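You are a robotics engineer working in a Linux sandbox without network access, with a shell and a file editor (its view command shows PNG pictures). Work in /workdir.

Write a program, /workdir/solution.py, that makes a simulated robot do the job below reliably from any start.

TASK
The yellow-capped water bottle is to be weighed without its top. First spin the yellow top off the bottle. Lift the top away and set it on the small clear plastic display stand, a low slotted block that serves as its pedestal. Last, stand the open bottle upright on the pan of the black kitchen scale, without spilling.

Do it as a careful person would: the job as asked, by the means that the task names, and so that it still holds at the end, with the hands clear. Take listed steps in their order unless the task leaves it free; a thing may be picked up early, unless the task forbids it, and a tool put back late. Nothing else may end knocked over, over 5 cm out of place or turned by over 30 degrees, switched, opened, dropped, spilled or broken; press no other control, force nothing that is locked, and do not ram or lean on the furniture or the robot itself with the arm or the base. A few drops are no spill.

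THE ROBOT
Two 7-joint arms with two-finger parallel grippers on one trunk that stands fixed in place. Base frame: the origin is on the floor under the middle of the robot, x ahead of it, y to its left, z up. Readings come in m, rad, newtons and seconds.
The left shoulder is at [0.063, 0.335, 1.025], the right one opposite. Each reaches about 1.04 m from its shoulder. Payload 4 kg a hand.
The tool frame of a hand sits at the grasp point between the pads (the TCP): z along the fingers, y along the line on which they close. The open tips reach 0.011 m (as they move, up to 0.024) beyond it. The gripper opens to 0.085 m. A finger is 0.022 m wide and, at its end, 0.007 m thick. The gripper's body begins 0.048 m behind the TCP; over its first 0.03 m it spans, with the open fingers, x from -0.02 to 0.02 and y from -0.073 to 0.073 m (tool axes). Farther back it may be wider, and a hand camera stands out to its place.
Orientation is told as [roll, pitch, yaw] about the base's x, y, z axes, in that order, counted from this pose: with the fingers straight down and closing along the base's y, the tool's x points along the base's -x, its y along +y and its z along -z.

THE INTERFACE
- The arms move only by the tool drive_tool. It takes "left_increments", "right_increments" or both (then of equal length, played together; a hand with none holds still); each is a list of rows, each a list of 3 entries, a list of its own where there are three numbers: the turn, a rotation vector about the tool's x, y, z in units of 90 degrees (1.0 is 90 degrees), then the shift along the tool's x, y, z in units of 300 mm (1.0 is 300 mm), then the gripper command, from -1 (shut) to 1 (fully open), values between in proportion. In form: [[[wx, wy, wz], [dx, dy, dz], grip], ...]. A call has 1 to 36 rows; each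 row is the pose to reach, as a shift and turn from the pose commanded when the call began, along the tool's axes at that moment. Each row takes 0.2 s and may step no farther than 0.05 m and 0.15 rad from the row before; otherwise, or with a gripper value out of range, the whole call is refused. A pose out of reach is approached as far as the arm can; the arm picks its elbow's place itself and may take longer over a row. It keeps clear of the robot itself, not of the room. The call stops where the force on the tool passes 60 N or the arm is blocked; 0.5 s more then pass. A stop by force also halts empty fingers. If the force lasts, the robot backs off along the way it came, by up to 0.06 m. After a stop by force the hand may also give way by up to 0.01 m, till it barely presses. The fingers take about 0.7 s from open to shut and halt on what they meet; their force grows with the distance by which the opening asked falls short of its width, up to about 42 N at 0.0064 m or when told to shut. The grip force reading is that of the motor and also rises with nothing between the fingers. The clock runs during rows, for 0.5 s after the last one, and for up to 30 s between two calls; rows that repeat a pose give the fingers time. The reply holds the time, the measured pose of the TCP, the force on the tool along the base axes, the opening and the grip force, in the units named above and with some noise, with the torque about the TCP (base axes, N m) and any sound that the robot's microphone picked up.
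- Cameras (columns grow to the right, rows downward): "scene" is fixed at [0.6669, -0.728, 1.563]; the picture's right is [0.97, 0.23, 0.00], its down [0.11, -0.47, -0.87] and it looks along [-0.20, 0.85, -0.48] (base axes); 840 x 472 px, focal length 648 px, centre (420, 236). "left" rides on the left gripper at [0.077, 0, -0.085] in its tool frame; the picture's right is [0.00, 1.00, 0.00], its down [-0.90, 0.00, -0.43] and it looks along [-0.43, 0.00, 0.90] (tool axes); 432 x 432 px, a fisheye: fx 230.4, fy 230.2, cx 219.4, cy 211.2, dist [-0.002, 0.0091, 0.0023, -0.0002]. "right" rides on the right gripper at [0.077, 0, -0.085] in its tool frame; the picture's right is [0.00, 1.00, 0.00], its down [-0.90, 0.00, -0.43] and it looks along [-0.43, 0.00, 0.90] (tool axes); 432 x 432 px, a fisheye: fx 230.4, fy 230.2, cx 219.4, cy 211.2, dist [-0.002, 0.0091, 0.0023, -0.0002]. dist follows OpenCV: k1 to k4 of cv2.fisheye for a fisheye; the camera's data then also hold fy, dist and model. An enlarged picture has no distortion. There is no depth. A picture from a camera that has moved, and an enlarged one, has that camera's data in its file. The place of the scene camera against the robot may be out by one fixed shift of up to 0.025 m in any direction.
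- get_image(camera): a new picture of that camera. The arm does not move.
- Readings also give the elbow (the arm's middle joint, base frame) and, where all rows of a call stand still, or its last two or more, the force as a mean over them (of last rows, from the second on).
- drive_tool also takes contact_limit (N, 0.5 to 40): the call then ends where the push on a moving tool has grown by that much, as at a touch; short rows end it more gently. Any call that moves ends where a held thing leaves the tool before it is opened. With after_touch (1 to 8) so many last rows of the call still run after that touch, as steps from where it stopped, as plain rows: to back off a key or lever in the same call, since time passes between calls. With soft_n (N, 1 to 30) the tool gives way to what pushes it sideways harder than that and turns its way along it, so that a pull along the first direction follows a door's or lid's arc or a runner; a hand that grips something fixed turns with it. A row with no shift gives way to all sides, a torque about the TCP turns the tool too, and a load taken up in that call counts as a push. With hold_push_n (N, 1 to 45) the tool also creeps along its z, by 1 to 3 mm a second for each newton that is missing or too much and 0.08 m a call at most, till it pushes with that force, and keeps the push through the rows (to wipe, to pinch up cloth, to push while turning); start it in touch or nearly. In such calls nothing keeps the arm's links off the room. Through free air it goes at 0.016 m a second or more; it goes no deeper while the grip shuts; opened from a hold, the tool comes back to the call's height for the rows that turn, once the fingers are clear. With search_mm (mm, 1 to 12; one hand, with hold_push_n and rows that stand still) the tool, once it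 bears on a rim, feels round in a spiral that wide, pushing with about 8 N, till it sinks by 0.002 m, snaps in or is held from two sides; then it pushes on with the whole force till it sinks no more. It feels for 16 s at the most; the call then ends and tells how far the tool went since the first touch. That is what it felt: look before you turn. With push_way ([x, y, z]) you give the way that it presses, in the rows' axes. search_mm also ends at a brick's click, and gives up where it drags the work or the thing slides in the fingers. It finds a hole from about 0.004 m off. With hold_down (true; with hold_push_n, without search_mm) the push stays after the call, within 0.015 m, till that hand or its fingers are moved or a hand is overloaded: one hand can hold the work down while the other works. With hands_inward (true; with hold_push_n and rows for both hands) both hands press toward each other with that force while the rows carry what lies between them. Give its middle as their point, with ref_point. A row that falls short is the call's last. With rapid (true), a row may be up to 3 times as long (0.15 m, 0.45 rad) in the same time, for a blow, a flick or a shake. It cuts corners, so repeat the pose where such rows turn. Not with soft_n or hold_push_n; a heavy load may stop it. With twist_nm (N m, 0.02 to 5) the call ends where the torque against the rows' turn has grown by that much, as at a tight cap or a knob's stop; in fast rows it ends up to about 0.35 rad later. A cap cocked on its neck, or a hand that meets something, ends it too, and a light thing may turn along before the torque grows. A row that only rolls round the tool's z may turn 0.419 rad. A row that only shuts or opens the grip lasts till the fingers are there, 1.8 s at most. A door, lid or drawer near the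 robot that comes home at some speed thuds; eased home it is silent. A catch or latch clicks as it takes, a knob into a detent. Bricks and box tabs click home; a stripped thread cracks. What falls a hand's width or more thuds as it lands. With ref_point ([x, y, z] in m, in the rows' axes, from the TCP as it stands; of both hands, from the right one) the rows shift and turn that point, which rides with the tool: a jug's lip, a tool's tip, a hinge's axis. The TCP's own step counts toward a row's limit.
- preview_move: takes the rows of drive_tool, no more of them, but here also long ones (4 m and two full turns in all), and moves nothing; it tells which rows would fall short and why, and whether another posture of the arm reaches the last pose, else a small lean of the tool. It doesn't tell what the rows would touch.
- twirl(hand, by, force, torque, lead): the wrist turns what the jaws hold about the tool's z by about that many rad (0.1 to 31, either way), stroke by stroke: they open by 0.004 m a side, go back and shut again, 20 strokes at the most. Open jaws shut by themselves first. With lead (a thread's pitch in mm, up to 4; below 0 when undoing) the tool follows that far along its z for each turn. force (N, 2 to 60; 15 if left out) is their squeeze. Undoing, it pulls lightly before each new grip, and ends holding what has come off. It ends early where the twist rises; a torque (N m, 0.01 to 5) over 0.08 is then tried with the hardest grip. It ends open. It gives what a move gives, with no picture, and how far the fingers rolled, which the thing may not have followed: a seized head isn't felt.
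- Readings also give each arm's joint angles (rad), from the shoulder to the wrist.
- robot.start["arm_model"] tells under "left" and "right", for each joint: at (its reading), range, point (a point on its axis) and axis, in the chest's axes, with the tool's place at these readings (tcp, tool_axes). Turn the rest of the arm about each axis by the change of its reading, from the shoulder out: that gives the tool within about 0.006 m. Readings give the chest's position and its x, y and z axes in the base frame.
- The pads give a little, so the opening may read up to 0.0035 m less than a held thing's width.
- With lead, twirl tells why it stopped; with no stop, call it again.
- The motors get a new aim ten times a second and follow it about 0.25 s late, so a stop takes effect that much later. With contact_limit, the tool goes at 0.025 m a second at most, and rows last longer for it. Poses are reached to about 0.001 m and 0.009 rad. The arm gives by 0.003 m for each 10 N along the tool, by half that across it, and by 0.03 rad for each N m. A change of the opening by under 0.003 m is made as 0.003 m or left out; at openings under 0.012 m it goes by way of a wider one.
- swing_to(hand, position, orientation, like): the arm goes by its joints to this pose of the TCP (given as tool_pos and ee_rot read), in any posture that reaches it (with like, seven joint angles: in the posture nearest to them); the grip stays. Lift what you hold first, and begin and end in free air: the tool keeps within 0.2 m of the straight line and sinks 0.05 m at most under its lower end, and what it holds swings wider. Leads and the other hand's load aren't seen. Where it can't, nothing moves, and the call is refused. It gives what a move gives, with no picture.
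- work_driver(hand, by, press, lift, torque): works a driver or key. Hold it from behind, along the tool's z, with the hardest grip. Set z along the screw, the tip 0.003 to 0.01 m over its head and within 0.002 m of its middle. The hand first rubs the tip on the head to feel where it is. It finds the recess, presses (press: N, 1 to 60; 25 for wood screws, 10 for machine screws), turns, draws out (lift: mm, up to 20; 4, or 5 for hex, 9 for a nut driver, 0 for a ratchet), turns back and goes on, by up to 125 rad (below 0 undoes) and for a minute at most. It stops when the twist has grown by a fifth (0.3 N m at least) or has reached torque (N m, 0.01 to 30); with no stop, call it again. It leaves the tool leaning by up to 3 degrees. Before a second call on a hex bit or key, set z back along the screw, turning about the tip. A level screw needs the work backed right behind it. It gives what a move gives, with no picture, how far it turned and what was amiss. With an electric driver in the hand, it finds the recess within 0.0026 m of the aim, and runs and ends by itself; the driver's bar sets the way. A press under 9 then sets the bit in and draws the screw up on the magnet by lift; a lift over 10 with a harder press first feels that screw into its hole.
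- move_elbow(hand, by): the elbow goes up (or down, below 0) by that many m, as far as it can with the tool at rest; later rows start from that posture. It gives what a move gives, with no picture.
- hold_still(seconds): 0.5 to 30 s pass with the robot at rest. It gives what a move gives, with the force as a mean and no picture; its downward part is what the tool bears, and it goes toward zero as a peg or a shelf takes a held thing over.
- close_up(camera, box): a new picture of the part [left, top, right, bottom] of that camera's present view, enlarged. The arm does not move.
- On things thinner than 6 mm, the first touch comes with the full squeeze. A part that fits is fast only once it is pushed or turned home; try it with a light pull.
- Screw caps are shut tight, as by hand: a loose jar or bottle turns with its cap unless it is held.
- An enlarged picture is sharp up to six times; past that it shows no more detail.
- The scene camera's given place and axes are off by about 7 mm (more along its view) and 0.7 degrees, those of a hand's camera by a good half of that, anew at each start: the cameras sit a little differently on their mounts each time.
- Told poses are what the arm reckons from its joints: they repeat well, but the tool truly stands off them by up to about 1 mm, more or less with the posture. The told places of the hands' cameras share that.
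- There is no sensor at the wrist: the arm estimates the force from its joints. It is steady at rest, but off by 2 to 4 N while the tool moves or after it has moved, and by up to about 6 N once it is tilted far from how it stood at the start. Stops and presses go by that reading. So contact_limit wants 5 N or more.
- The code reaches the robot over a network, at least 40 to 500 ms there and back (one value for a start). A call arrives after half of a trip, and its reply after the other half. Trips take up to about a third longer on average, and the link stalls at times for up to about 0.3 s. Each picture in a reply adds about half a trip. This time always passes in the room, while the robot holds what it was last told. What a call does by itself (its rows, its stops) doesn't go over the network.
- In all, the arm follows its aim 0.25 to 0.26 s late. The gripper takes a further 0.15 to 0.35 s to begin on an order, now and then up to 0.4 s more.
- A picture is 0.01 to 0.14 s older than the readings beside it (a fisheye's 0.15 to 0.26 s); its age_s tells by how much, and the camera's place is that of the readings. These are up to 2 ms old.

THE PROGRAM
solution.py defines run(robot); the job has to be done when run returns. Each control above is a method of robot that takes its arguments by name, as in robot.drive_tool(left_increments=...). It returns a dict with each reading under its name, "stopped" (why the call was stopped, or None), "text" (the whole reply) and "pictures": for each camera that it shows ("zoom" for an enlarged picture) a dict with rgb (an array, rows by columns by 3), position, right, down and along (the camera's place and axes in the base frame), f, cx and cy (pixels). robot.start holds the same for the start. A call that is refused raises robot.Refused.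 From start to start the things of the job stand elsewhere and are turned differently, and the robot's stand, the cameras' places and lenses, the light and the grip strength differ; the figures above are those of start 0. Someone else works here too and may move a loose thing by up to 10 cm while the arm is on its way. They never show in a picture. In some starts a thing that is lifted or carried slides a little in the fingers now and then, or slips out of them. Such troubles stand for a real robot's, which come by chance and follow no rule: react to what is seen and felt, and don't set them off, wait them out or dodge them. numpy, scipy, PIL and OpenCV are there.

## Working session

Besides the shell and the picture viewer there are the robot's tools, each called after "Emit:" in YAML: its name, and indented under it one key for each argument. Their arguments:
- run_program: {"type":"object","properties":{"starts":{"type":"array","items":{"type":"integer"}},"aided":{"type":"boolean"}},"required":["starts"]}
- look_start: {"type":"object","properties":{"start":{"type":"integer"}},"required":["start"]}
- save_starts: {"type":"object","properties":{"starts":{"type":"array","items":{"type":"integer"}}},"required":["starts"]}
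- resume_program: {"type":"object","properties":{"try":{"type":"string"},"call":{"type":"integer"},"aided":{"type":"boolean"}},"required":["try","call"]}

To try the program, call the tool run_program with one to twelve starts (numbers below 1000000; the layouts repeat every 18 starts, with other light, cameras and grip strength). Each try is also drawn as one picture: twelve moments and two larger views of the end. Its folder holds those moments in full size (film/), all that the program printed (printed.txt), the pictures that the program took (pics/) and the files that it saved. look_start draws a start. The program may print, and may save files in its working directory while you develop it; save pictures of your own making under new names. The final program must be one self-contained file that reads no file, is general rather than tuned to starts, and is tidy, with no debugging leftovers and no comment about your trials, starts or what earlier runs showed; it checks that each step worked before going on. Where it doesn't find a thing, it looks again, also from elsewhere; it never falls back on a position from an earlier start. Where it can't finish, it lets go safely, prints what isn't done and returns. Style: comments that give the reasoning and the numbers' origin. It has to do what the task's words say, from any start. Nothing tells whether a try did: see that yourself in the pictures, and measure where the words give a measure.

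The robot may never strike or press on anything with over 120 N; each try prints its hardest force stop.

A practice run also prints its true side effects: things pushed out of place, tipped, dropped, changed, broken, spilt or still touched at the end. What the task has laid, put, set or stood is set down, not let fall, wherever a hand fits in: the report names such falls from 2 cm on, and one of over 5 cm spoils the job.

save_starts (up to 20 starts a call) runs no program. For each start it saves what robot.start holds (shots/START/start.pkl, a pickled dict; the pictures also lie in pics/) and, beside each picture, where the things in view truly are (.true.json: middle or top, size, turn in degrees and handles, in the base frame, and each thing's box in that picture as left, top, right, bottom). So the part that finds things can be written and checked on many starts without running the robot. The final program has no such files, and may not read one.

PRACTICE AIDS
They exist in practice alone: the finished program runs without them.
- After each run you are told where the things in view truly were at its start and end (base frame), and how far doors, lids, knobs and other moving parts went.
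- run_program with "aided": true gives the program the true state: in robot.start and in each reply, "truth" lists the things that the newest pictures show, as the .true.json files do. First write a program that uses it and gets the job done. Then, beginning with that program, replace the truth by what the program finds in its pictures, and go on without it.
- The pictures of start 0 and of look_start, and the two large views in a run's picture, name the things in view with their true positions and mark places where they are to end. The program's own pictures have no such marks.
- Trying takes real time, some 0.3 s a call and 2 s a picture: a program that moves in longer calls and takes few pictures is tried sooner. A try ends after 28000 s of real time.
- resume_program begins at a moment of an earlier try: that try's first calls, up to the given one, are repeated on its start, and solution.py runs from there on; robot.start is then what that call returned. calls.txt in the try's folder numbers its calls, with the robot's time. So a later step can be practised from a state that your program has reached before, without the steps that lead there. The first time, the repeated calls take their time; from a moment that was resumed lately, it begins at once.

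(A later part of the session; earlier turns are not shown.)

```bash
cd /workdir && wc -l src/*.py && cat dev/build.sh && cat src/a_head.py && cat src/b_vision.py
```

```text
  269 src/a_head.py
  379 src/b_vision.py
  189 src/c_plan.py
  666 src/d_job.py
 1503 total
#!/bin/sh
cd /workdir
cat src/a_head.py src/b_vision.py src/c_plan.py src/d_job.py > solution.py
[ "$1" = final ] || cat dev/wrap.py >> solution.py
python3 -c "import ast;ast.parse(open('solution.py').read())" && wc -l solution.py
"""Unscrew the water bottle's cap, set it on the clear stand, stand the bottle on the scale.

Both hand cameras first map the counter. One hand (the holder) takes the bottle from the side,
stands it where the other hand (the capper) reaches its top from above, and keeps hold of it.
The capper spins the cap off and sets it on the stand's ridges. Last, the holder carries the
open bottle, upright and low, to the pan. All numbers are in m, rad and N, in the base frame.
"""
from collections import namedtuple
from itertools import combinations

import cv2
import numpy as np
from scipy import ndimage, optimize, sparse
from scipy.spatial import KDTree
from scipy.spatial.distance import cdist
from scipy.spatial.transform import Rotation

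# The things' own sizes. Heights count from what the thing stands on.
BOTTLE_RADIUS = 0.032
CAP_DIAMETER = 0.032
RING_DIAMETER = 0.030           # the yellow seal ring, which stays on the neck
CAP_HEIGHT = 0.013
CAP_TOP = 0.216                 # of the shut bottle
MARK_SHUT = 0.2065              # middle of all that is yellow on the shut bottle: cap and seal ring
MARK_OPEN = 0.199               # middle of the ring
GRIP_HEIGHT = 0.105             # top of the label: straight wall, above the centre of weight
STAND_SIZE = (0.062, 0.050)     # its plate; two ridges, 0.015 across together, run the long way
STAND_PLATE = 0.003
STAND_TOP = 0.014
SCALE_SIZE = (0.220, 0.170)
SCALE_TOP = 0.018
PAN_SHIFT = 0.018               # from the scale's middle to the pan's, away from the display
DISPLAY_SHIFT = 0.083           # from the scale's middle to its display and tare key

# The hand. Its tips move forward as they close: 0.011 past the TCP when open, 0.024 when shut.
FULL_WIDTH = 0.085
CAP_WIDTH = 0.055               # opening that leaves 0.01 of air on each side of the cap
TIP_SHUT = 0.024
CAP_BEYOND = 0.018              # a held cap's middle past the TCP: the tips end 0.002 above its rim
CAMERA_OUT = 0.077
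SLIGHT_LEAN = 0.15              # a cap set down at this tilt has its high edge only 0.005 up

# Lookouts (x, y, z, yaw, lean, camera away from the robot), told for the left arm. The tips stay
# above the bottle even where a swing sinks by its 0.05.
NEAR_LOOKOUT = (0.42, 0.16, 1.24, 0.0, 0.0, False)
SIDE_LOOKOUT = (0.40, 0.30, 1.26, -0.35, 0.4, True)
FAR_LOOKOUTS = [(0.56, 0.10, 1.23, -0.25, 0.4, True), (0.62, 0.30, 1.24, 0.0, 0.5, True),
                (0.42, 0.02, 1.23, -0.7, 0.2, True)]
REST = (0.45, 0.46, 1.28, -0.7, 0.9, True)      # out of the other arm's way, watching the work

# The holder's way to the bottle, as (how far short of its axis, height over its foot). It begins
# high enough for a swing, and ends with the axis 0.004 past the TCP, in the middle of the pads.
WAY_IN = [(0.13, 0.36), (0.13, 0.31), (0.105, 0.24), (0.085, 0.17), (0.075, GRIP_HEIGHT),
          (0.025, GRIP_HEIGHT), (0.004, GRIP_HEIGHT)]
ABOVE, CLEAR, IN_FRONT = 1, 2, 4    # its steps: over all things, over the neck, level with the grip
CARRY_GAP = 0.012               # under the carried bottle: too little for a slip to topple it
FAR_SLIDE = 0.01                # then the pads near the bottle's shoulder, or it leans by 0.1
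CAP_TRAVEL = 0.255              # height of the carried cap: 0.03 over the neck and the holder

UP = np.array([0.0, 0.0, 1.0])
FINGERS_DOWN = np.diag([-1.0, 1.0, -1.0])       # the tool's axes at roll, pitch, yaw = 0
TRUNK = np.array([[0.03, 0.0, z, 0.09] for z in (0.9, 1.0, 1.1, 1.2, 1.3)])    # balls that cover it


class Trouble(Exception):
    """A step did not work out."""


class Slipped(Trouble):
    """What a hand held is no longer in it."""


# ------------------------------------------------------------------------------------ geometry

def norm(v):
    return float(np.linalg.norm(v))


def wrap(angle):
    return (angle + np.pi) % (2 * np.pi) - np.pi


def heading(angle):
    return np.array([np.cos(angle), np.sin(angle), 0.0])


def at_height(point, z):
    return np.array([point[0], point[1], z])


def turned(vector):
    return Rotation.from_rotvec(vector).as_matrix()


def turn_between(first, second):
    """The turn from one set of axes to another, as a vector along the first."""
    return Rotation.from_matrix(first.T @ second).as_rotvec()


def level_hand(yaw):
    """Tool axes with the fingers along yaw and the camera on top.

    The fingers dip by 0.03: exactly level, the roll and yaw readings can't be told apart.
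    """
    return np.column_stack([UP, np.cross(heading(yaw), UP), heading(yaw)]) @ turned([0, -0.03, 0])


def hanging_hand(camera_yaw, lean=0.0, lean_yaw=0.0):
    """Tool axes with the fingers down and the camera toward camera_yaw, leant toward lean_yaw."""
    upright = np.column_stack([heading(camera_yaw), np.cross(heading(camera_yaw), UP), -UP])
    return turned(lean * np.cross(heading(lean_yaw), UP)) @ upright


def lean_of(rot):
    return float(np.arccos(np.clip(-rot[2, 2], -1, 1)))


def line(start, end, step, turn):
    """Poses (place, axes) on the straight way from start to end, without the start."""
    spin = turn_between(start[1], end[1])
    count = int(np.ceil(max(norm(end[0] - start[0]) / step, norm(spin) / turn, 1)))
    return [(start[0] + (end[0] - start[0]) * k / count, start[1] @ turned(spin * k / count))
            for k in range(1, count + 1)]


def clearance(first, second):
    """The least gap between two sets of balls, each a row (x, y, z, radius)."""
    if not len(first) or not len(second):
        return np.inf
    return float((cdist(first[:, :3], second[:, :3]) - first[:, 3:] - second[:, 3]).min())


def bottle_balls(foot):
    """Balls that cover a bottle: its straight wall, then the shoulder and neck."""
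    return np.array([[foot[0], foot[1], foot[2] + z, radius] for z, radius in (
        (0.015, 0.038), (0.05, 0.038), (0.085, 0.038), (0.12, 0.038), (0.155, 0.035),
        (0.185, 0.024), (0.208, 0.021))])


class Arm:
    """An arm's latest readings, and a model of its postures with the elbow up."""

    def __init__(self, name, start):
        model = start["arm_model"][name]
        points = np.array(model["point"] + [model["tcp"]]) @ np.array(start["chest axes"])
        points += start["chest position"]
        self.name = name
        self.side = 1 if name == "left" else -1
        self.shoulder = points[1]
        self.upper, self.fore, self.hand = (norm(points[k + 2] - points[k]) for k in (1, 3, 5))
        self.limits = np.array(model["range"])
        self.asked_width = FULL_WIDTH
        self.mount_error = np.zeros(6)
        self.read(start)

    def read(self, reply):
        self.pos = np.array(reply[self.name + "_tool_pos"])
        self.rot = Rotation.from_euler("xyz", reply[self.name + "_ee_rot"]).as_matrix()
        self.rot = self.rot @ FINGERS_DOWN
        self.elbow = np.array(reply[self.name + "_elbow"])
        self.width = reply[self.name + "_width"]
        self.roll = self.side * reply[self.name + "_joint angles"][6]   # about the tool's z

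    @property
    def pose(self):
        return self.pos, self.rot

    @property
    def camera_yaw(self):
        """Of a hanging hand, leant or not."""
        return np.arctan2(self.rot[1, 0] + self.rot[0, 1], self.rot[0, 0] - self.rot[1, 1])

    def is_at(self, pos, rot):
        return norm(self.pos - pos) < 0.005 and norm(turn_between(self.rot, rot)) < 0.05

    def bearing(self, point):
        return np.arctan2(point[1] - self.shoulder[1], point[0] - self.shoulder[0])

    def distance(self, point):
        return norm(point[:2] - self.shoulder[:2])

    def posture(self, pos, rot):
        """The joint angles and the elbow's place for a pose; None if it is near a joint's end."""
        span = pos - self.hand * rot[:, 2] - self.shoulder
        cosine = (span @ span - self.upper ** 2 - self.fore ** 2) / (2 * self.upper * self.fore)
        bend = np.arccos(np.clip(cosine, -1, 1))
        if bend < 0.35:         # nearer to straight, the elbow races for a small step of the tool
            return None
        yaw = np.arctan2(span[1], span[0])
        pitch = np.arctan2(norm(span[:2]), span[2]) - np.arctan2(
            self.fore * np.sin(bend), self.upper + self.fore * np.cos(bend))
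        across = np.cross(UP, heading(yaw))
        along = np.sin(pitch + bend) * heading(yaw) + np.cos(pitch + bend) * UP
        # The wrist's joints are z-y-z angles from the forearm; a level hand bends it upward.
        wrist = np.array([np.cross(across, along), across, along]) @ rot * [-1, -1, 1]
        way = -1 if rot[2, 2] > -0.1 or wrist[0, 2] < 0 else 1
        angles = np.array([-self.side * yaw, pitch, 0.0, bend,
                           self.side * np.arctan2(way * wrist[1, 2], way * wrist[0, 2]),
                           way * np.arccos(np.clip(wrist[2, 2], -1, 1)),
                           self.side * np.arctan2(way * wrist[2, 1], -way * wrist[2, 0])])
        if np.any(angles < self.limits[:, 0] + 0.07) or np.any(angles > self.limits[:, 1] - 0.07):
            return None
        elbow = self.shoulder + self.upper * (np.sin(pitch) * heading(yaw) + np.cos(pitch) * UP)
        return angles, elbow

    def balls(self, pos, rot, elbow, width):
        """Balls that cover the arm; the hand's sizes are those told for the robot, rounded up."""
        wrist = pos - self.hand * rot[:, 2]
        share = np.linspace(0.2, 1, 5)[:, None]
        links = np.vstack([self.shoulder + share * (elbow - self.shoulder),
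                           elbow + share * (wrist - elbow)])
        parts = [[0, 0, z, 0.05] for z in (-0.25, -0.19, -0.135, -0.085)]
        parts += [[CAMERA_OUT, 0, -0.095, 0.032], [-0.045, 0, -0.11, 0.028]]
        for way in (1, -1):
            parts += [[0.055, way * 0.025, -0.16, 0.035], [0, way * 0.035, -0.05, 0.03],
                      [0, way * (width / 2 + 0.02), -0.033, 0.026],
                      [0, way * (width / 2 + 0.006), -0.012, 0.018],
                      [0, way * (width / 2 + 0.004), 0.009, 0.018]]
        parts = np.array(parts)
        return np.vstack([np.column_stack([links, np.full(len(links), 0.055)]),
                          np.column_stack([pos + parts[:, :3] @ rot.T, parts[:, 3]])])

    def balls_now(self):
        return self.balls(self.pos, self.rot, self.elbow, self.width)

    def balls_along(self, poses, width):
        """The balls at all of these poses together; None if one of them is out of reach."""
        found = []
        for pose in poses:
            posture = self.posture(*pose)
            if posture is None:
                return None
            found.append(self.balls(*pose, posture[1], width))
        return np.vstack(found)

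    def least_slant(self, point):
        """How far a level hand at point must turn from the line to its shoulder.

        The folded elbow keeps the wrist 0.245 from the shoulder; 0.28 leaves a margin.
        """
        reach = self.distance(point)
        cosine = (reach ** 2 + self.hand ** 2 - 0.28 ** 2) / (2 * reach * self.hand)
        return np.arccos(np.clip(cosine, -1, 1))

    def slanted(self, point, slant):
        """Level tool axes at point; the slant swings the wrist away from the robot's middle."""
        least = self.least_slant(point)
        return level_hand(self.bearing(point) - self.side * (max(slant, least) if least else slant))

    def slant(self, point):
        """The slant that the level hand has now."""
        return self.side * wrap(self.bearing(point) - np.arctan2(self.rot[1, 2], self.rot[0, 2]))

    def over(self, point, camera_yaw, least_lean=0.0):
        """The pose that has a held cap's middle at point, leant no more than it takes to reach."""
        for lean in np.arange(least_lean, 1.15, 0.02):
            rot = hanging_hand(camera_yaw, lean, self.bearing(point))
            pos = point - CAP_BEYOND * rot[:, 2]
            if self.posture(pos + 0.015 * UP, rot):
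                return pos, rot
        raise Trouble(f"the {self.name} hand does not reach down to {point.round(2)}")

    def lookout(self, x, y, z, yaw, lean, camera_out):
        """A lookout's pose, mirrored for the right arm."""
        yaw *= self.side
        return (np.array([x, y * self.side, z]),
                hanging_hand(yaw if camera_out else yaw + np.pi, lean, yaw))


# -------------------------------------------------------------------------------------- vision

class Grid:
    """Square cells on a level plane: rows run along x, columns along y."""

    def __init__(self, low, high, cell):
        self.low, self.cell = np.array(low[:2], float), cell
        self.xy = np.dstack(np.meshgrid(np.arange(low[0], high[0], cell),
                                        np.arange(low[1], high[1], cell), indexing="ij"))
        self.shape = self.xy.shape[:2]

    @classmethod
    def ahead(cls, cell):
        """All that the arms can work on in front of the robot."""
        return cls((0.30, -0.55), (1.06, 0.50), cell)

    @classmethod
    def around(cls, point, reach, cell):
        return cls(point[:2] - reach, point[:2] + reach, cell)

    def points(self, z):
        return np.dstack([self.xy, np.full(self.shape, z)])

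    def index(self, point):
        cell = np.rint((np.asarray(point)[..., :2] - self.low) / self.cell).astype(int)
        return tuple(np.moveaxis(np.clip(cell, 0, np.array(self.shape) - 1), -1, 0))

    def distances(self, point):
        return np.linalg.norm(self.xy - point[:2], axis=2)

    def blur(self, image, length):
        return cv2.GaussianBlur(image.astype(np.float32), (0, 0), length / self.cell)

    def smooth(self, image, weight, length):
        """The weighted mean of image around each cell."""
        return self.blur(image * weight, length) / (self.blur(weight, length) + 1e-3)


class View:
    """A fisheye picture from a hand, with the pixels that the given balls don't hide."""

    def __init__(self, picture, arm, balls):
        self.rgb, self.arm = picture["rgb"], arm
        self.focal = np.array([picture["f"], picture["fy"]])
        self.centre = np.array([picture["cx"], picture["cy"]]) - 0.5    # pixel middles
        self.dist = picture["dist"]
        self.told_pos = np.array(picture["position"])
        self.told_rot = Rotation.from_matrix(np.column_stack(
            [picture["right"], picture["down"], picture["along"]])).as_matrix()
        self.correct(arm.mount_error)
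        rows, columns = np.indices(self.rgb.shape[:2])
        self.pixels = np.dstack([columns, rows]).astype(float)
        self.clear = np.ones(rows.shape, np.uint8)
        self.hide(balls)

    def correct(self, error):
        """Shift and turn the camera, along its own axes, by the error of its mount."""
< truncated lines 338-357 >
...self.bent(np.arctan2(out, local[..., 2:]))
        return local[..., :2] / out * angle * self.focal + self.centre

    def rays(self, pixels):
        flat = (pixels - self.centre) / self.focal
        angle = out = np.linalg.norm(flat, axis=-1, keepdims=True) + 1e-12
        for _ in range(3):
            angle = angle - (self.bent(angle) - out)
        return np.concatenate([flat / out * np.sin(angle), np.cos(angle)], axis=-1) @ self.rot.T

    def meet(self, rays, z):
        """Where rays from the camera meet the level plane at z."""
        return self.pos + rays * (z - self.pos[2]) / rays[..., 2:]

    def top(self, grid, z):
        """The picture laid out on the plane at z as log colours, and where it shows that plane."""
        pixels = self.project(grid.points(z)).astype(np.float32)
        colours = cv2.remap(self.rgb, pixels, None, cv2.INTER_LINEAR, None, cv2.BORDER_REPLICATE)
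        seen = cv2.remap(self.clear, pixels, None, cv2.INTER_NEAREST) > 0
        return np.log(colours + np.float32(3)), seen

    def counter_colour(self, z):
        """Log colour of the bare counter: that of the commonest hue among the cells in view."""
        grid = Grid.ahead(0.005)
        colours, seen = self.top(grid, z)
        colours = grid.blur(colours, 0.005)[seen & (colours.max(axis=2) < np.log(250))]
        if len(colours) < 100:
            return np.full(3, np.log(128))
        tint = colours[:, 1] - colours[:, 0]
        order = np.argsort(tint)
        quarter = len(order) // 4
        first = np.argmin(tint[order[quarter:]] - tint[order[:-quarter]])
        return colours[order[first:first + quarter]].mean(axis=0)


class Surface:
    """One view's verdict on each cell of a plane, from its colour against the bare counter's.

    Log colour ratios don't depend on the exposure, and taking the counter's off removes the
    colour cast. The stand is 0.03 greener than the counter, against a grain of about 0.004.
    """

    def __init__(self, view, grid, z, counter_z):
        colours, seen = view.top(grid, z)
        self.seen = seen & (colours.max(axis=2) < np.log(253))      # glare tells nothing
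        colours = grid.blur(colours, grid.cell) - view.counter_colour(counter_z)
        tint = colours[..., 1] - colours[..., 0]
        blue = colours[..., 2] - colours[..., 1]
        light = colours.mean(axis=2)
        # Shadows and the lamp's sheen change slowly: follow them on the cells that look bare.
        bare = self.seen & (np.abs(tint) < 0.012) & (np.abs(blue) < 0.04) & (np.abs(light) < 0.5)
        tint = tint - grid.smooth(tint, bare, 0.03)
        shade = grid.smooth(light, bare, 0.03)
        light = light - shade
        grey = (light > -0.3) & (np.abs(blue) < 0.07)
        self.bare = self.seen & grey & (light < 0.3) & (np.abs(grid.blur(tint, 0.003)) < 0.014)
        # Paper has the stand's tint, but is 0.3 brighter than the counter, the stand only 0.1.
        # In a hand's shadow the stand stays as bright.
        self.white = grid.blur(light + np.minimum(shade, 0), 0.004) > 0.18
        self.stand = np.clip(tint / 0.03, -0.3, 1.5) * (grey & ~self.white & (np.abs(tint) < 0.08))
        self.black = (light < -0.45) & (np.abs(tint) < 0.2) & (np.abs(blue) < 0.2)
        self.display = (tint > 0.07) & (np.abs(light) < 0.6) & (blue < 0)


def pooled(surfaces, name):
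    """The mean of one verdict over the views that see each cell, and where any of them does."""
    count = sum(surface.seen.astype(np.float32) for surface in surfaces)
    total = sum(getattr(surface, name) * surface.seen.astype(np.float32) for surface in surfaces)
    return total / np.maximum(count, 1), count > 0


def along_across(xy, middle, yaw):
    offset = xy - middle[:2]
    return offset @ heading(yaw)[:2], offset @ heading(yaw + np.pi / 2)[:2]


def fit_rectangle(grid, evidence, seen, size, ridge=0.0):
    """Middle, yaw and quality (1 at best) of the rectangle that the evidence fills and ends at.

    It is the least-squares match of a pattern that is 1 inside, by ridge more along its middle
    line, with a charge for evidence in a band around it.
    """
    def pattern(xy, middle, yaw):
        along, across = (np.abs(v) for v in along_across(xy, middle, yaw))
        depth = np.minimum(size[0] / 2 - along, size[1] / 2 - across)
        inside, outer, rib = (np.clip(0.5 + v / (2 * grid.cell), 0, 1)
                              for v in (depth, depth + 0.012, 0.0075 - across))
        shape = inside * (1 + ridge * rib)
        return (2 * shape - (outer - inside)) / area, shape ** 2 / area

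    area = size[0] * size[1] / grid.cell ** 2
    seen = seen.astype(np.float32)
    evidence = (evidence * seen).astype(np.float32)
    half = int((norm(size) / 2 + 0.02) / grid.cell)
    stencil = np.moveaxis(np.mgrid[-half:half + 1, -half:half + 1], 0, -1) * grid.cell
    guesses = []
    for yaw in np.arange(0, np.pi, np.pi / 18):
        gain, cost = pattern(stencil, np.zeros(2), yaw)
        score = (cv2.filter2D(evidence, -1, gain, borderType=cv2.BORDER_CONSTANT)
                 - cv2.filter2D(seen, -1, cost, borderType=cv2.BORDER_CONSTANT))
        best = np.unravel_index(score.argmax(), score.shape)
        guesses.append((score[best], *grid.xy[best], yaw))
    guess = np.array(max(guesses)[1:])
    near = grid.distances(guess) < norm(size) / 2 + 0.03
    xy, evidence, seen = grid.xy[near], evidence[near], seen[near]

    def misfit(pose):
        gain, cost = pattern(xy, pose, pose[2])
        return cost @ seen - gain @ evidence

    simplex = guess + np.vstack([np.zeros(3), np.diag([2 * grid.cell, 2 * grid.cell, 0.06])])
    fit = optimize.minimize(misfit, guess, method="Nelder-Mead",
                            options={"initial_simplex": simplex, "xatol": 1e-4})
    return fit.x[:2], fit.x[2], -fit.fun


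def find_stand(views, grid, counter_z, expected=None):
    """The middle of the stand's top and the way its ridges run, or None.

    Its plate mirrors the lamp into some views. The median outvotes them, and where the stand is
    expected, white is taken for glare, which tells nothing.
    """
    surfaces = [Surface(view, grid, counter_z + STAND_PLATE, counter_z) for view in views]
    unseen = np.array([~surface.seen for surface in surfaces])
    if expected is not None:
        unseen |= [surface.white for surface in surfaces] & (grid.distances(expected) < 0.04)
    evidence = np.ma.median(np.ma.array([surface.stand for surface in surfaces], mask=unseen), 0)
    middle, yaw, quality = fit_rectangle(grid, evidence.filled(0), ~unseen.all(axis=0), STAND_SIZE,
                                         ridge=0.3)
    return (at_height(middle, counter_z + STAND_TOP), yaw) if quality > 0.4 else None


def find_scale(views, counter_z):
    """The middle of the scale's top and the way from its display to its pan, or None."""
    grid = Grid.ahead(0.004)
    surfaces = [Surface(view, grid, counter_z + SCALE_TOP, counter_z) for view in views]
    black, seen = pooled(surfaces, "black")
    display = pooled(surfaces, "display")[0]
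    middle, yaw, quality = fit_rectangle(grid, black, seen, SCALE_SIZE)
    along, across = along_across(grid.xy, middle, yaw)
    window = (np.abs(np.abs(along) - DISPLAY_SHIFT) < 0.02) & (np.abs(across) < 0.035)
    if (display * np.sign(along))[window].sum() > 0:
        yaw += np.pi
    return (at_height(middle, counter_z + SCALE_TOP), yaw) if quality > 0.4 else None


# A yellow patch: the ray to its middle, its level width and its height at range 1, the direction
# in which it is narrowest, and its spread that way against the other.
Mark = namedtuple("Mark", "ray width height narrow_way roundness")


def yellow_marks(view, counter_z):
    """The yellow patches in a view.

    Against the counter's colour the cap has over twice as much green as blue, and little more
    red than green; wood and cardboard are redder and less deep.
    """
    balance = view.counter_colour(counter_z)
    red, green, blue = np.moveaxis((view.rgb + 8.0) / np.exp(balance - balance.mean()), 2, 0)
    yellow = (green > 1.8 * blue) & (red > 0.95 * green) & (red < 1.46 * green)
    labels, count = ndimage.label(ndimage.binary_dilation(
        ndimage.binary_opening(yellow, np.ones((3, 3))), iterations=3))
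    marks = []
    for label in range(1, count + 1):
        patch = labels == label
        # Blur mixes colours in proportion, so the true edge is where the yellow has halved.
        patch &= green - blue > np.percentile((green - blue)[patch & yellow], 30) / 2
        rays = view.rays(view.pixels[patch])
        if len(rays) < 20:
            continue
        ahead = rays.mean(axis=0) / norm(rays.mean(axis=0))
        across = np.cross(ahead, UP + 1e-6)
        sides = np.array([across, np.cross(ahead, across)]) / norm(across)
        flat = rays @ sides.T / (rays @ ahead)[:, None]
        low, high = flat.min(axis=0), flat.max(axis=0)
        ray = ahead + (low + high) / 2 @ sides
        _, spreads, ways = np.linalg.svd(flat - flat.mean(axis=0), full_matrices=False)
        marks.append(Mark(ray / norm(ray), *2 * np.sin(np.arctan((high - low) / 2)),
                          ways[1] @ sides, spreads[1] / spreads[0]))
    return marks


def caps_at(view, z, counter_z):
    """Each yellow patch that is as large as the cap on the plane at z, after its place there."""
    found = []
    for mark in yellow_marks(view, counter_z):
        place = view.meet(mark.ray, z)
        size = (place - view.pos) @ mark.ray / CAP_DIAMETER
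        if max(mark.width, mark.height) * size > 0.75 and mark.width * size < 1.25:
            found.append((place, mark))
    return found


def find_cap(views, z, counter_z):
    """The place on the plane at z where most views see the cap, or None."""
    places = np.array([place for view in views for place, _ in caps_at(view, z, counter_z)])
    if not len(places):
        return None
    together = cdist(places, places) < 0.025
    agreed = places[together[together.sum(axis=1).argmax()]]
    return np.median(agreed, axis=0) if len(agreed) >= min(len(views), 2) else None


def find_ring(views, expected):
    """The open bottle's ring within 0.15 of the expected place and at its height, or None.

    From above it is too thin for a patch. But each quarter of it is yellower than what lies
    inside and outside it, by 0.1 to 0.3, and that is not so for a cap.
    """
    grid = Grid.around(expected, 0.15, 0.0015)
    x, y = np.mgrid[-16:17, -16:17] * grid.cell

    def on_circle(image, radius, weight):
        kernel = np.exp(-((np.hypot(x, y) - radius) / 0.002) ** 2) * np.maximum(weight, 0)
        return cv2.filter2D(image, -1, kernel / kernel.sum())

    score = np.zeros(grid.shape)
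    for view in views:
        colours, seen = view.top(grid, expected[2])
        yellow = colours[..., :2].mean(axis=2) - colours[..., 2]
        inside = on_circle(yellow, 0.005, 1.0)
        score = np.maximum(score, seen * np.min(
            [on_circle(yellow, RING_DIAMETER / 2 - 0.001, side)
             - np.maximum(on_circle(yellow, 0.021, side), inside) for side in (x, -x, y, -y)], 0))
    best = np.unravel_index(score.argmax(), grid.shape)
    return at_height(grid.xy[best], expected[2]) if score[best] > 0.07 else None


def rough_height(views):
    """The counter's height to about 0.01: the plane on which the views agree best."""
    grid = Grid.ahead(0.008)

    def agreement(z):
        tops = []
        for view in views:
            colours, seen = view.top(grid, z)
            grey = colours.mean(axis=2)
            tops.append((grid.smooth(grey, seen, 0.008) - grid.smooth(grey, seen, 0.03)) * seen)
        return sum((a * b).sum() / (norm(a) * norm(b) + 1e-6) for a, b in combinations(tops, 2))

    return max(np.arange(0.75, 1.02, 0.01), key=agreement)


def match_speckles(views, z):
    """Pixel pairs (view, pixels, view, pixels) that show the same speckles of the counter."""
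    grid = Grid.ahead(0.0015)
    half, slack = 14, 16        # cells: a patch 0.04 wide, sought 0.024 to each side
    reach = half + slack
    tops = []
    for view in views:
        colours, seen = view.top(grid, z)
        grey = colours.mean(axis=2)
        # Edges belong to raised things or the counter's end, and would pull the match off.
        even = seen & (np.abs(grid.blur(grey, 0.003) - grid.blur(grey, 0.0135)) < 0.09)
        tops.append((view, grid.blur(grey, 0.0013) - grid.blur(grey, 0.005),
                     ndimage.minimum_filter(even, 2 * half + 1)))
    lattice = np.zeros(grid.shape, bool)
    lattice[reach:-reach:half, reach:-reach:half] = True
    pairs = []
    for (one, first, first_even), (other, second, second_even) in combinations(tops, 2):
        found = []
        for r, c in np.argwhere(lattice & first_even & second_even):
            score = cv2.matchTemplate(second[r - reach:r + reach + 1, c - reach:c + reach + 1],
                                      first[r - half:r + half + 1, c - half:c + half + 1],
                                      cv2.TM_CCOEFF_NORMED)
            _, best, _, (j, i) = cv2.minMaxLoc(score)
            if best > 0.55 and 0 < min(i, j) and max(i, j) < 2 * slack:
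                peak = [(a - b) / (2 * (a - 2 * best + b) - 1e-9) for a, b in (
                    (score[i - 1, j], score[i + 1, j]), (score[i, j - 1], score[i, j + 1]))]
                shift = (np.array([i, j]) - slack + peak) * grid.cell
                found.append([at_height(grid.xy[r, c], z), at_height(grid.xy[r, c] + shift, z)])
        if len(found) >= 8:
            found = np.array(found)
            pairs.append((one, one.project(found[:, 0]), other, other.project(found[:, 1])))
    return pairs


def calibrate(arms, views, pairs, z):
    """Fit both cameras' mount errors and the counter's height so that matched speckles meet.

    Gives the height, and the speckles that then do meet: they surely lie on the counter.
    """
    spread = np.tile([0.004, 0.004, 0.01] + [0.007] * 3, 2)     # the mounts' errors as told

    def ends(guess):
        for k, arm in enumerate(arms):
            arm.mount_error = guess[6 * k:6 * k + 6]
        for view in views:
            view.correct(view.arm.mount_error)
        return [(one.meet(one.rays(a), guess[12]), other.meet(other.rays(b), guess[12]))
                for one, a, other, b in pairs]

    def misfit(guess):
        # Each pair of views shares its poses' error of 0.001, so it counts as ten matches.
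        gaps = [(a - b)[:, :2].ravel() / 0.001 * np.sqrt(10 / len(a)) for a, b in ends(guess)]
        return np.concatenate(gaps + [guess[:12] / spread, [(guess[12] - z) / 0.02]])

    fit = optimize.least_squares(misfit, np.append(np.zeros(12), z), loss="soft_l1", x_scale=0.003)
    sure = np.vstack([a[np.linalg.norm(a - b, axis=1) < 0.002] for a, b in ends(fit.x)])
    crowd = KDTree(sure).query_ball_point(sure, 0.045, return_length=True)
    return fit.x[12], sure[crowd >= 4, :2]      # a lone match may be one by chance
```

```bash
cd /workdir && cat src/c_plan.py; sed -n 60,95p src/b_vision.py
```

```text
# ------------------------------------------------------------------------------------ planning

def on_scale(xy, scale, margin=0.0):
    along, across = np.abs(along_across(xy, *scale))
    return np.maximum(along - SCALE_SIZE[0] / 2, across - SCALE_SIZE[1] / 2) < margin


def pan_of(scale):
    return scale[0] + PAN_SHIFT * heading(scale[1])


def way_in(foot, rot):
    return [(foot + height * UP - short * rot[:, 2], rot) for short, height in WAY_IN]


def way_down(arm, point, closing_yaw, counter_z, least_lean=0.0):
    """The capper's poses high over a cap's middle at point and at it, closing along closing_yaw."""
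    camera_yaw = arm.bearing(point) + wrap(2 * (closing_yaw - arm.bearing(point)) + np.pi) / 2
    return [arm.over(each, camera_yaw, least_lean)
            for each in (at_height(point, counter_z + CAP_TRAVEL), point)]


def way_to_stand(arm, stand, counter_z, cap_lean=0.0):
    """The fingers close across the ridges: that centres the cap the way it could tip off.

    A cap that was picked up with a leant hand comes down level only with that same lean.
    """
    seat = at_height(stand[0], counter_z + STAND_TOP + CAP_HEIGHT / 2)
    if cap_lean > SLIGHT_LEAN:
        return way_down(arm, seat, arm.bearing(seat) + np.pi / 2, counter_z, cap_lean)
    return way_down(arm, seat, stand[1] + np.pi / 2, counter_z)


def swept(arm, poses):
    """The balls of a capper that goes straight from each of these poses to the next."""
    steps = [step for pair in zip(poses, poses[1:]) for step in line(*pair, 0.04, 0.5)]
    balls = arm.balls_along(poses[:1] + steps, CAP_WIDTH)
    if balls is None:
        raise Trouble(f"the way is beyond the {arm.name} arm's reach")
    return balls


def cheapest_path(cost, start, goal):
    """Rows and columns of the cells on the cheapest way between two cells."""
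    ids = np.arange(cost.size).reshape(cost.shape)
    links = [(ids[:-1], ids[1:], 1), (ids[:, :-1], ids[:, 1:], 1),
             (ids[:-1, :-1], ids[1:, 1:], 2 ** 0.5), (ids[:-1, 1:], ids[1:, :-1], 2 ** 0.5)]
    graph = sum(sparse.csr_matrix(((cost.flat[a] + cost.flat[b]).ravel() * length,
                                   (a.ravel(), b.ravel())), (cost.size, cost.size))
                for a, b, length in links)
    before = sparse.csgraph.dijkstra(graph, False, ids[goal], return_predecessors=True)[1]
    path = [ids[start]]
    while before[path[-1]] >= 0:
        path.append(before[path[-1]])
    return np.unravel_index(path, cost.shape)


class Counter:
    """A map of the counter: where it is bare, and how far each cell is from a tall thing."""

    def __init__(self, views, z, sure, foot, scale):
        self.z = z
        self.grid = grid = Grid.ahead(0.005)
        underfoot = grid.distances(foot) < BOTTLE_RADIUS + 0.015
        # The floor can look just like the counter; matched speckles show how far the counter goes.
        corners = np.column_stack(grid.index(np.vstack([sure, grid.xy[underfoot]]))[::-1])
        self.inside = cv2.fillConvexPoly(np.zeros(grid.shape, np.uint8),
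                                         cv2.convexHull(corners.astype(np.int32)), 1) > 0
        bare = pooled([Surface(view, grid, z, z) for view in views], "bare")[0]
        self.bare = self.inside & ((grid.blur(bare, 0.005) > 0.55) | underfoot)
        # A cell 0.06 above the counter is empty if some view sees bare counter through it.
        raised = [Surface(view, grid, z + 0.06, z) for view in views]
        tall = self.inside & ~self.bare & ~on_scale(grid.xy, scale, 0.02)
        tall &= sum(surface.seen.astype(int) for surface in raised) >= 2
        tall &= np.max([grid.blur(surface.bare, 0.005) for surface in raised], axis=0) < 0.8
        self.room = ndimage.distance_transform_edt(~tall) * grid.cell

    def heights(self, stand, scale):
        """The highest thing under a bottle at each cell. Unknown low things count as 0.025."""
        heights = np.where(self.bare, 0.0, 0.025)
        heights[on_scale(self.grid.xy, scale, 0.02) & ~self.bare] = SCALE_TOP
        heights[on_scale(self.grid.xy, scale)] = SCALE_TOP
        heights[self.grid.distances(stand[0]) < norm(STAND_SIZE) / 2] = STAND_TOP + CAP_HEIGHT
        half = round((BOTTLE_RADIUS + 0.01) / self.grid.cell)
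        disc = np.hypot(*np.ogrid[-half:half + 1, -half:half + 1]) <= half
        return ndimage.maximum_filter(heights, footprint=disc)

    def roomy(self, heights):
        """Where a bottle has 0.015 more room around it than it needs."""
        return ndimage.distance_transform_edt(heights == 0) * self.grid.cell > 0.015

    def bare_spots(self, heights, near):
        """Roomy places 0.015 apart, the nearest first."""
        spots = self.grid.points(self.z)[::3, ::3][self.roomy(heights)[::3, ::3]]
        return sorted(spots, key=lambda spot: norm(spot - near))

    def overlap(self, balls):
        """How far these balls come within 0.015 of a tall thing, which counts as 0.11 high."""
        low = balls[balls[:, 2] - balls[:, 3] < self.z + 0.11]
        return np.max(low[:, 3] + 0.015 - self.room[self.grid.index(low)], initial=0.0)

    def bare_share(self, point, yaw, offsets):
        """The share of bare counter in a strip as wide as a finger, at these offsets along yaw."""
        places = [point + along * heading(yaw) + across * heading(yaw + np.pi / 2)
                  for along in offsets for across in (-0.011, 0.0, 0.011)]
        return self.bare[self.grid.index(places)].mean()

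    def way_to_cap(self, arm, cap):
        """The way down to a lying cap on which the hand and its open tips have the most room."""
        across = arm.bearing(cap) + np.pi / 2
        way = way_down(arm, cap, across, self.z)
        if lean_of(way[1][1]) > SLIGHT_LEAN:
            return way          # closing any other way, one tip would end higher than the other
        options = []
        for turn in np.linspace(-1.5, 1.5, 13):
            way = way_down(arm, cap, across + turn, self.z)
            cost = 0.05 * abs(turn) + 20 * self.overlap(swept(arm, way))
            cost -= self.bare_share(cap, across + turn, (-0.04, -0.03, 0.03, 0.04))
            options.append((cost, way))
        return min(options, key=lambda option: option[0])[1]

    def holds(self, arm, foot):
        """Each way to hold a bottle at foot from the side, as (cost, slant, the arm's balls).

        The hand must be able to come and go. It costs to near a tall thing or the trunk.
        """
        found = []
        least = arm.least_slant(foot)
        for slant in np.arange(least or -0.45, least + 0.8, 0.15):
            poses = way_in(foot, arm.slanted(foot, slant))
            balls = arm.balls_along(poses, FULL_WIDTH)
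            if balls is None or clearance(balls, TRUNK) < 0.02:
                continue
            found.append((0.05 * abs(slant - 0.1) + 10 * self.overlap(balls), slant,
                          arm.balls_along(poses[-1:], FULL_WIDTH)))
        return found

    def best_hold(self, arm, foot):
        """The cost and the slant of the cheapest hold."""
        holds = self.holds(arm, foot)
        if not holds:
            raise Trouble(f"the {arm.name} hand cannot hold a bottle at {foot.round(2)}")
        return min(hold[:2] for hold in holds)

    def best_spot(self, holder, foot, heights, capper_way, capper=None):
        """Cost, place and slant of a bare spot near foot, out of the capper's way if possible.

        With capper given, that hand must reach 0.06 above the bottle there, fingers straight down.
        """
        best = (np.inf, None, None)
        for spot in [foot] + self.bare_spots(heights, foot):
            carry = 0.0 if spot is foot else 0.1 + norm(spot - foot)
            if carry > best[0]:
                break
            above = spot + (CAP_TOP + 0.06) * UP
            if capper and not capper.posture(above, hanging_hand(capper.bearing(spot))):
                continue
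            for cost, slant, balls in self.holds(holder, spot):
                gap = clearance(np.vstack([balls, bottle_balls(spot)]), capper_way)
                cost += carry + 10 * np.clip(0.04 - gap, 0, 0.06)
                if cost < best[0]:
                    best = (cost, spot, slant)
        if best[1] is None:
            raise Trouble("no bare spot for the bottle is within reach")
        return best

    def route(self, arm, start, goal, stand, scale):
        """Places for the bottle's foot from above start to above goal, low over all it passes."""
        grid = self.grid
        heights = self.heights(stand, scale)
        cost = 1 + 100 * heights + ~self.roomy(heights) + 20 * ~self.inside
        cost += 20 * (grid.distances(stand[0]) < 0.085)
        # The bottle keeps off the scale's keys, and with the hand behind it, off tall things.
        along = along_across(grid.xy, *scale)[0]
        cost += 10 * (on_scale(grid.xy, scale, BOTTLE_RADIUS) & (along < 0.045 - DISPLAY_SHIFT))
        outward = (grid.xy - arm.shoulder[:2]) / grid.distances(arm.shoulder)[..., None]
        for behind in (0.0, 0.1, 0.2):
            cost += 200 * np.maximum(0.08 - self.room[grid.index(grid.xy - behind * outward)], 0)
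        path = grid.xy[cheapest_path(cost, grid.index(start), grid.index(goal))]
        path = np.vstack([start[:2], ndimage.gaussian_filter1d(path, 3, 0, mode="nearest")[2:-1:2],
                          goal[:2]])
        # It rises and sinks at 45 degrees before and after a higher stretch. A thing that is only
        # close by at the start is no reason to rise: the higher it hangs, the worse a slip.
        close = grid.distances(start) < 0.015
        heights[close] = np.minimum(heights[close], max(start[2] - self.z, 0))
        z = np.max(heights[grid.index(path)] - cdist(path, path), axis=1)
        return np.column_stack([path, self.z + z + CARRY_GAP])


    def hide(self, balls):
        rays = self.rays(self.pixels[::2, ::2])
        clear = rays @ self.rot[:, 2] > np.cos(0.98)    # the lens's circle ends just beyond
        for ball in balls:
            way = ball[:3] - self.pos
            if norm(way) > ball[3] + 0.015:             # else it is the camera's own housing
                clear &= rays @ way < np.sqrt(way @ way - ball[3] ** 2)
        self.clear &= cv2.resize(clear.astype(np.uint8), self.rgb.shape[1::-1],
                                 interpolation=cv2.INTER_NEAREST)

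    def bent(self, angle):
        return angle * (1 + sum(k * angle ** (2 * n + 2) for n, k in enumerate(self.dist)))

    def project(self, points):
        local = (points - self.pos) @ self.rot
        out = np.linalg.norm(local[..., :2], axis=-1, keepdims=True) + 1e-12
        angle = self.bent(np.arctan2(out, local[..., 2:]))
        return local[..., :2] / out * angle * self.focal + self.centre

    def rays(self, pixels):
        flat = (pixels - self.centre) / self.focal
        angle = out = np.linalg.norm(flat, axis=-1, keepdims=True) + 1e-12
        for _ in range(3):
            angle = angle - (self.bent(angle) - out)
        return np.concatenate([flat / out * np.sin(angle), np.cos(angle)], axis=-1) @ self.rot.T

    def meet(self, rays, z):
        """Where rays from the camera meet the level plane at z."""
        return self.pos + rays * (z - self.pos[2]) / rays[..., 2:]

    def top(self, grid, z):
        """The picture laid out on the plane at z as log colours, and where it shows that plane."""
        pixels = self.project(grid.points(z)).astype(np.float32)
        colours = cv2.remap(self.rgb, pixels, None, cv2.INTER_LINEAR, None, cv2.BORDER_REPLICATE)
        seen = cv2.remap(self.clear, pixels, None, cv2.INTER_NEAREST) > 0
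```

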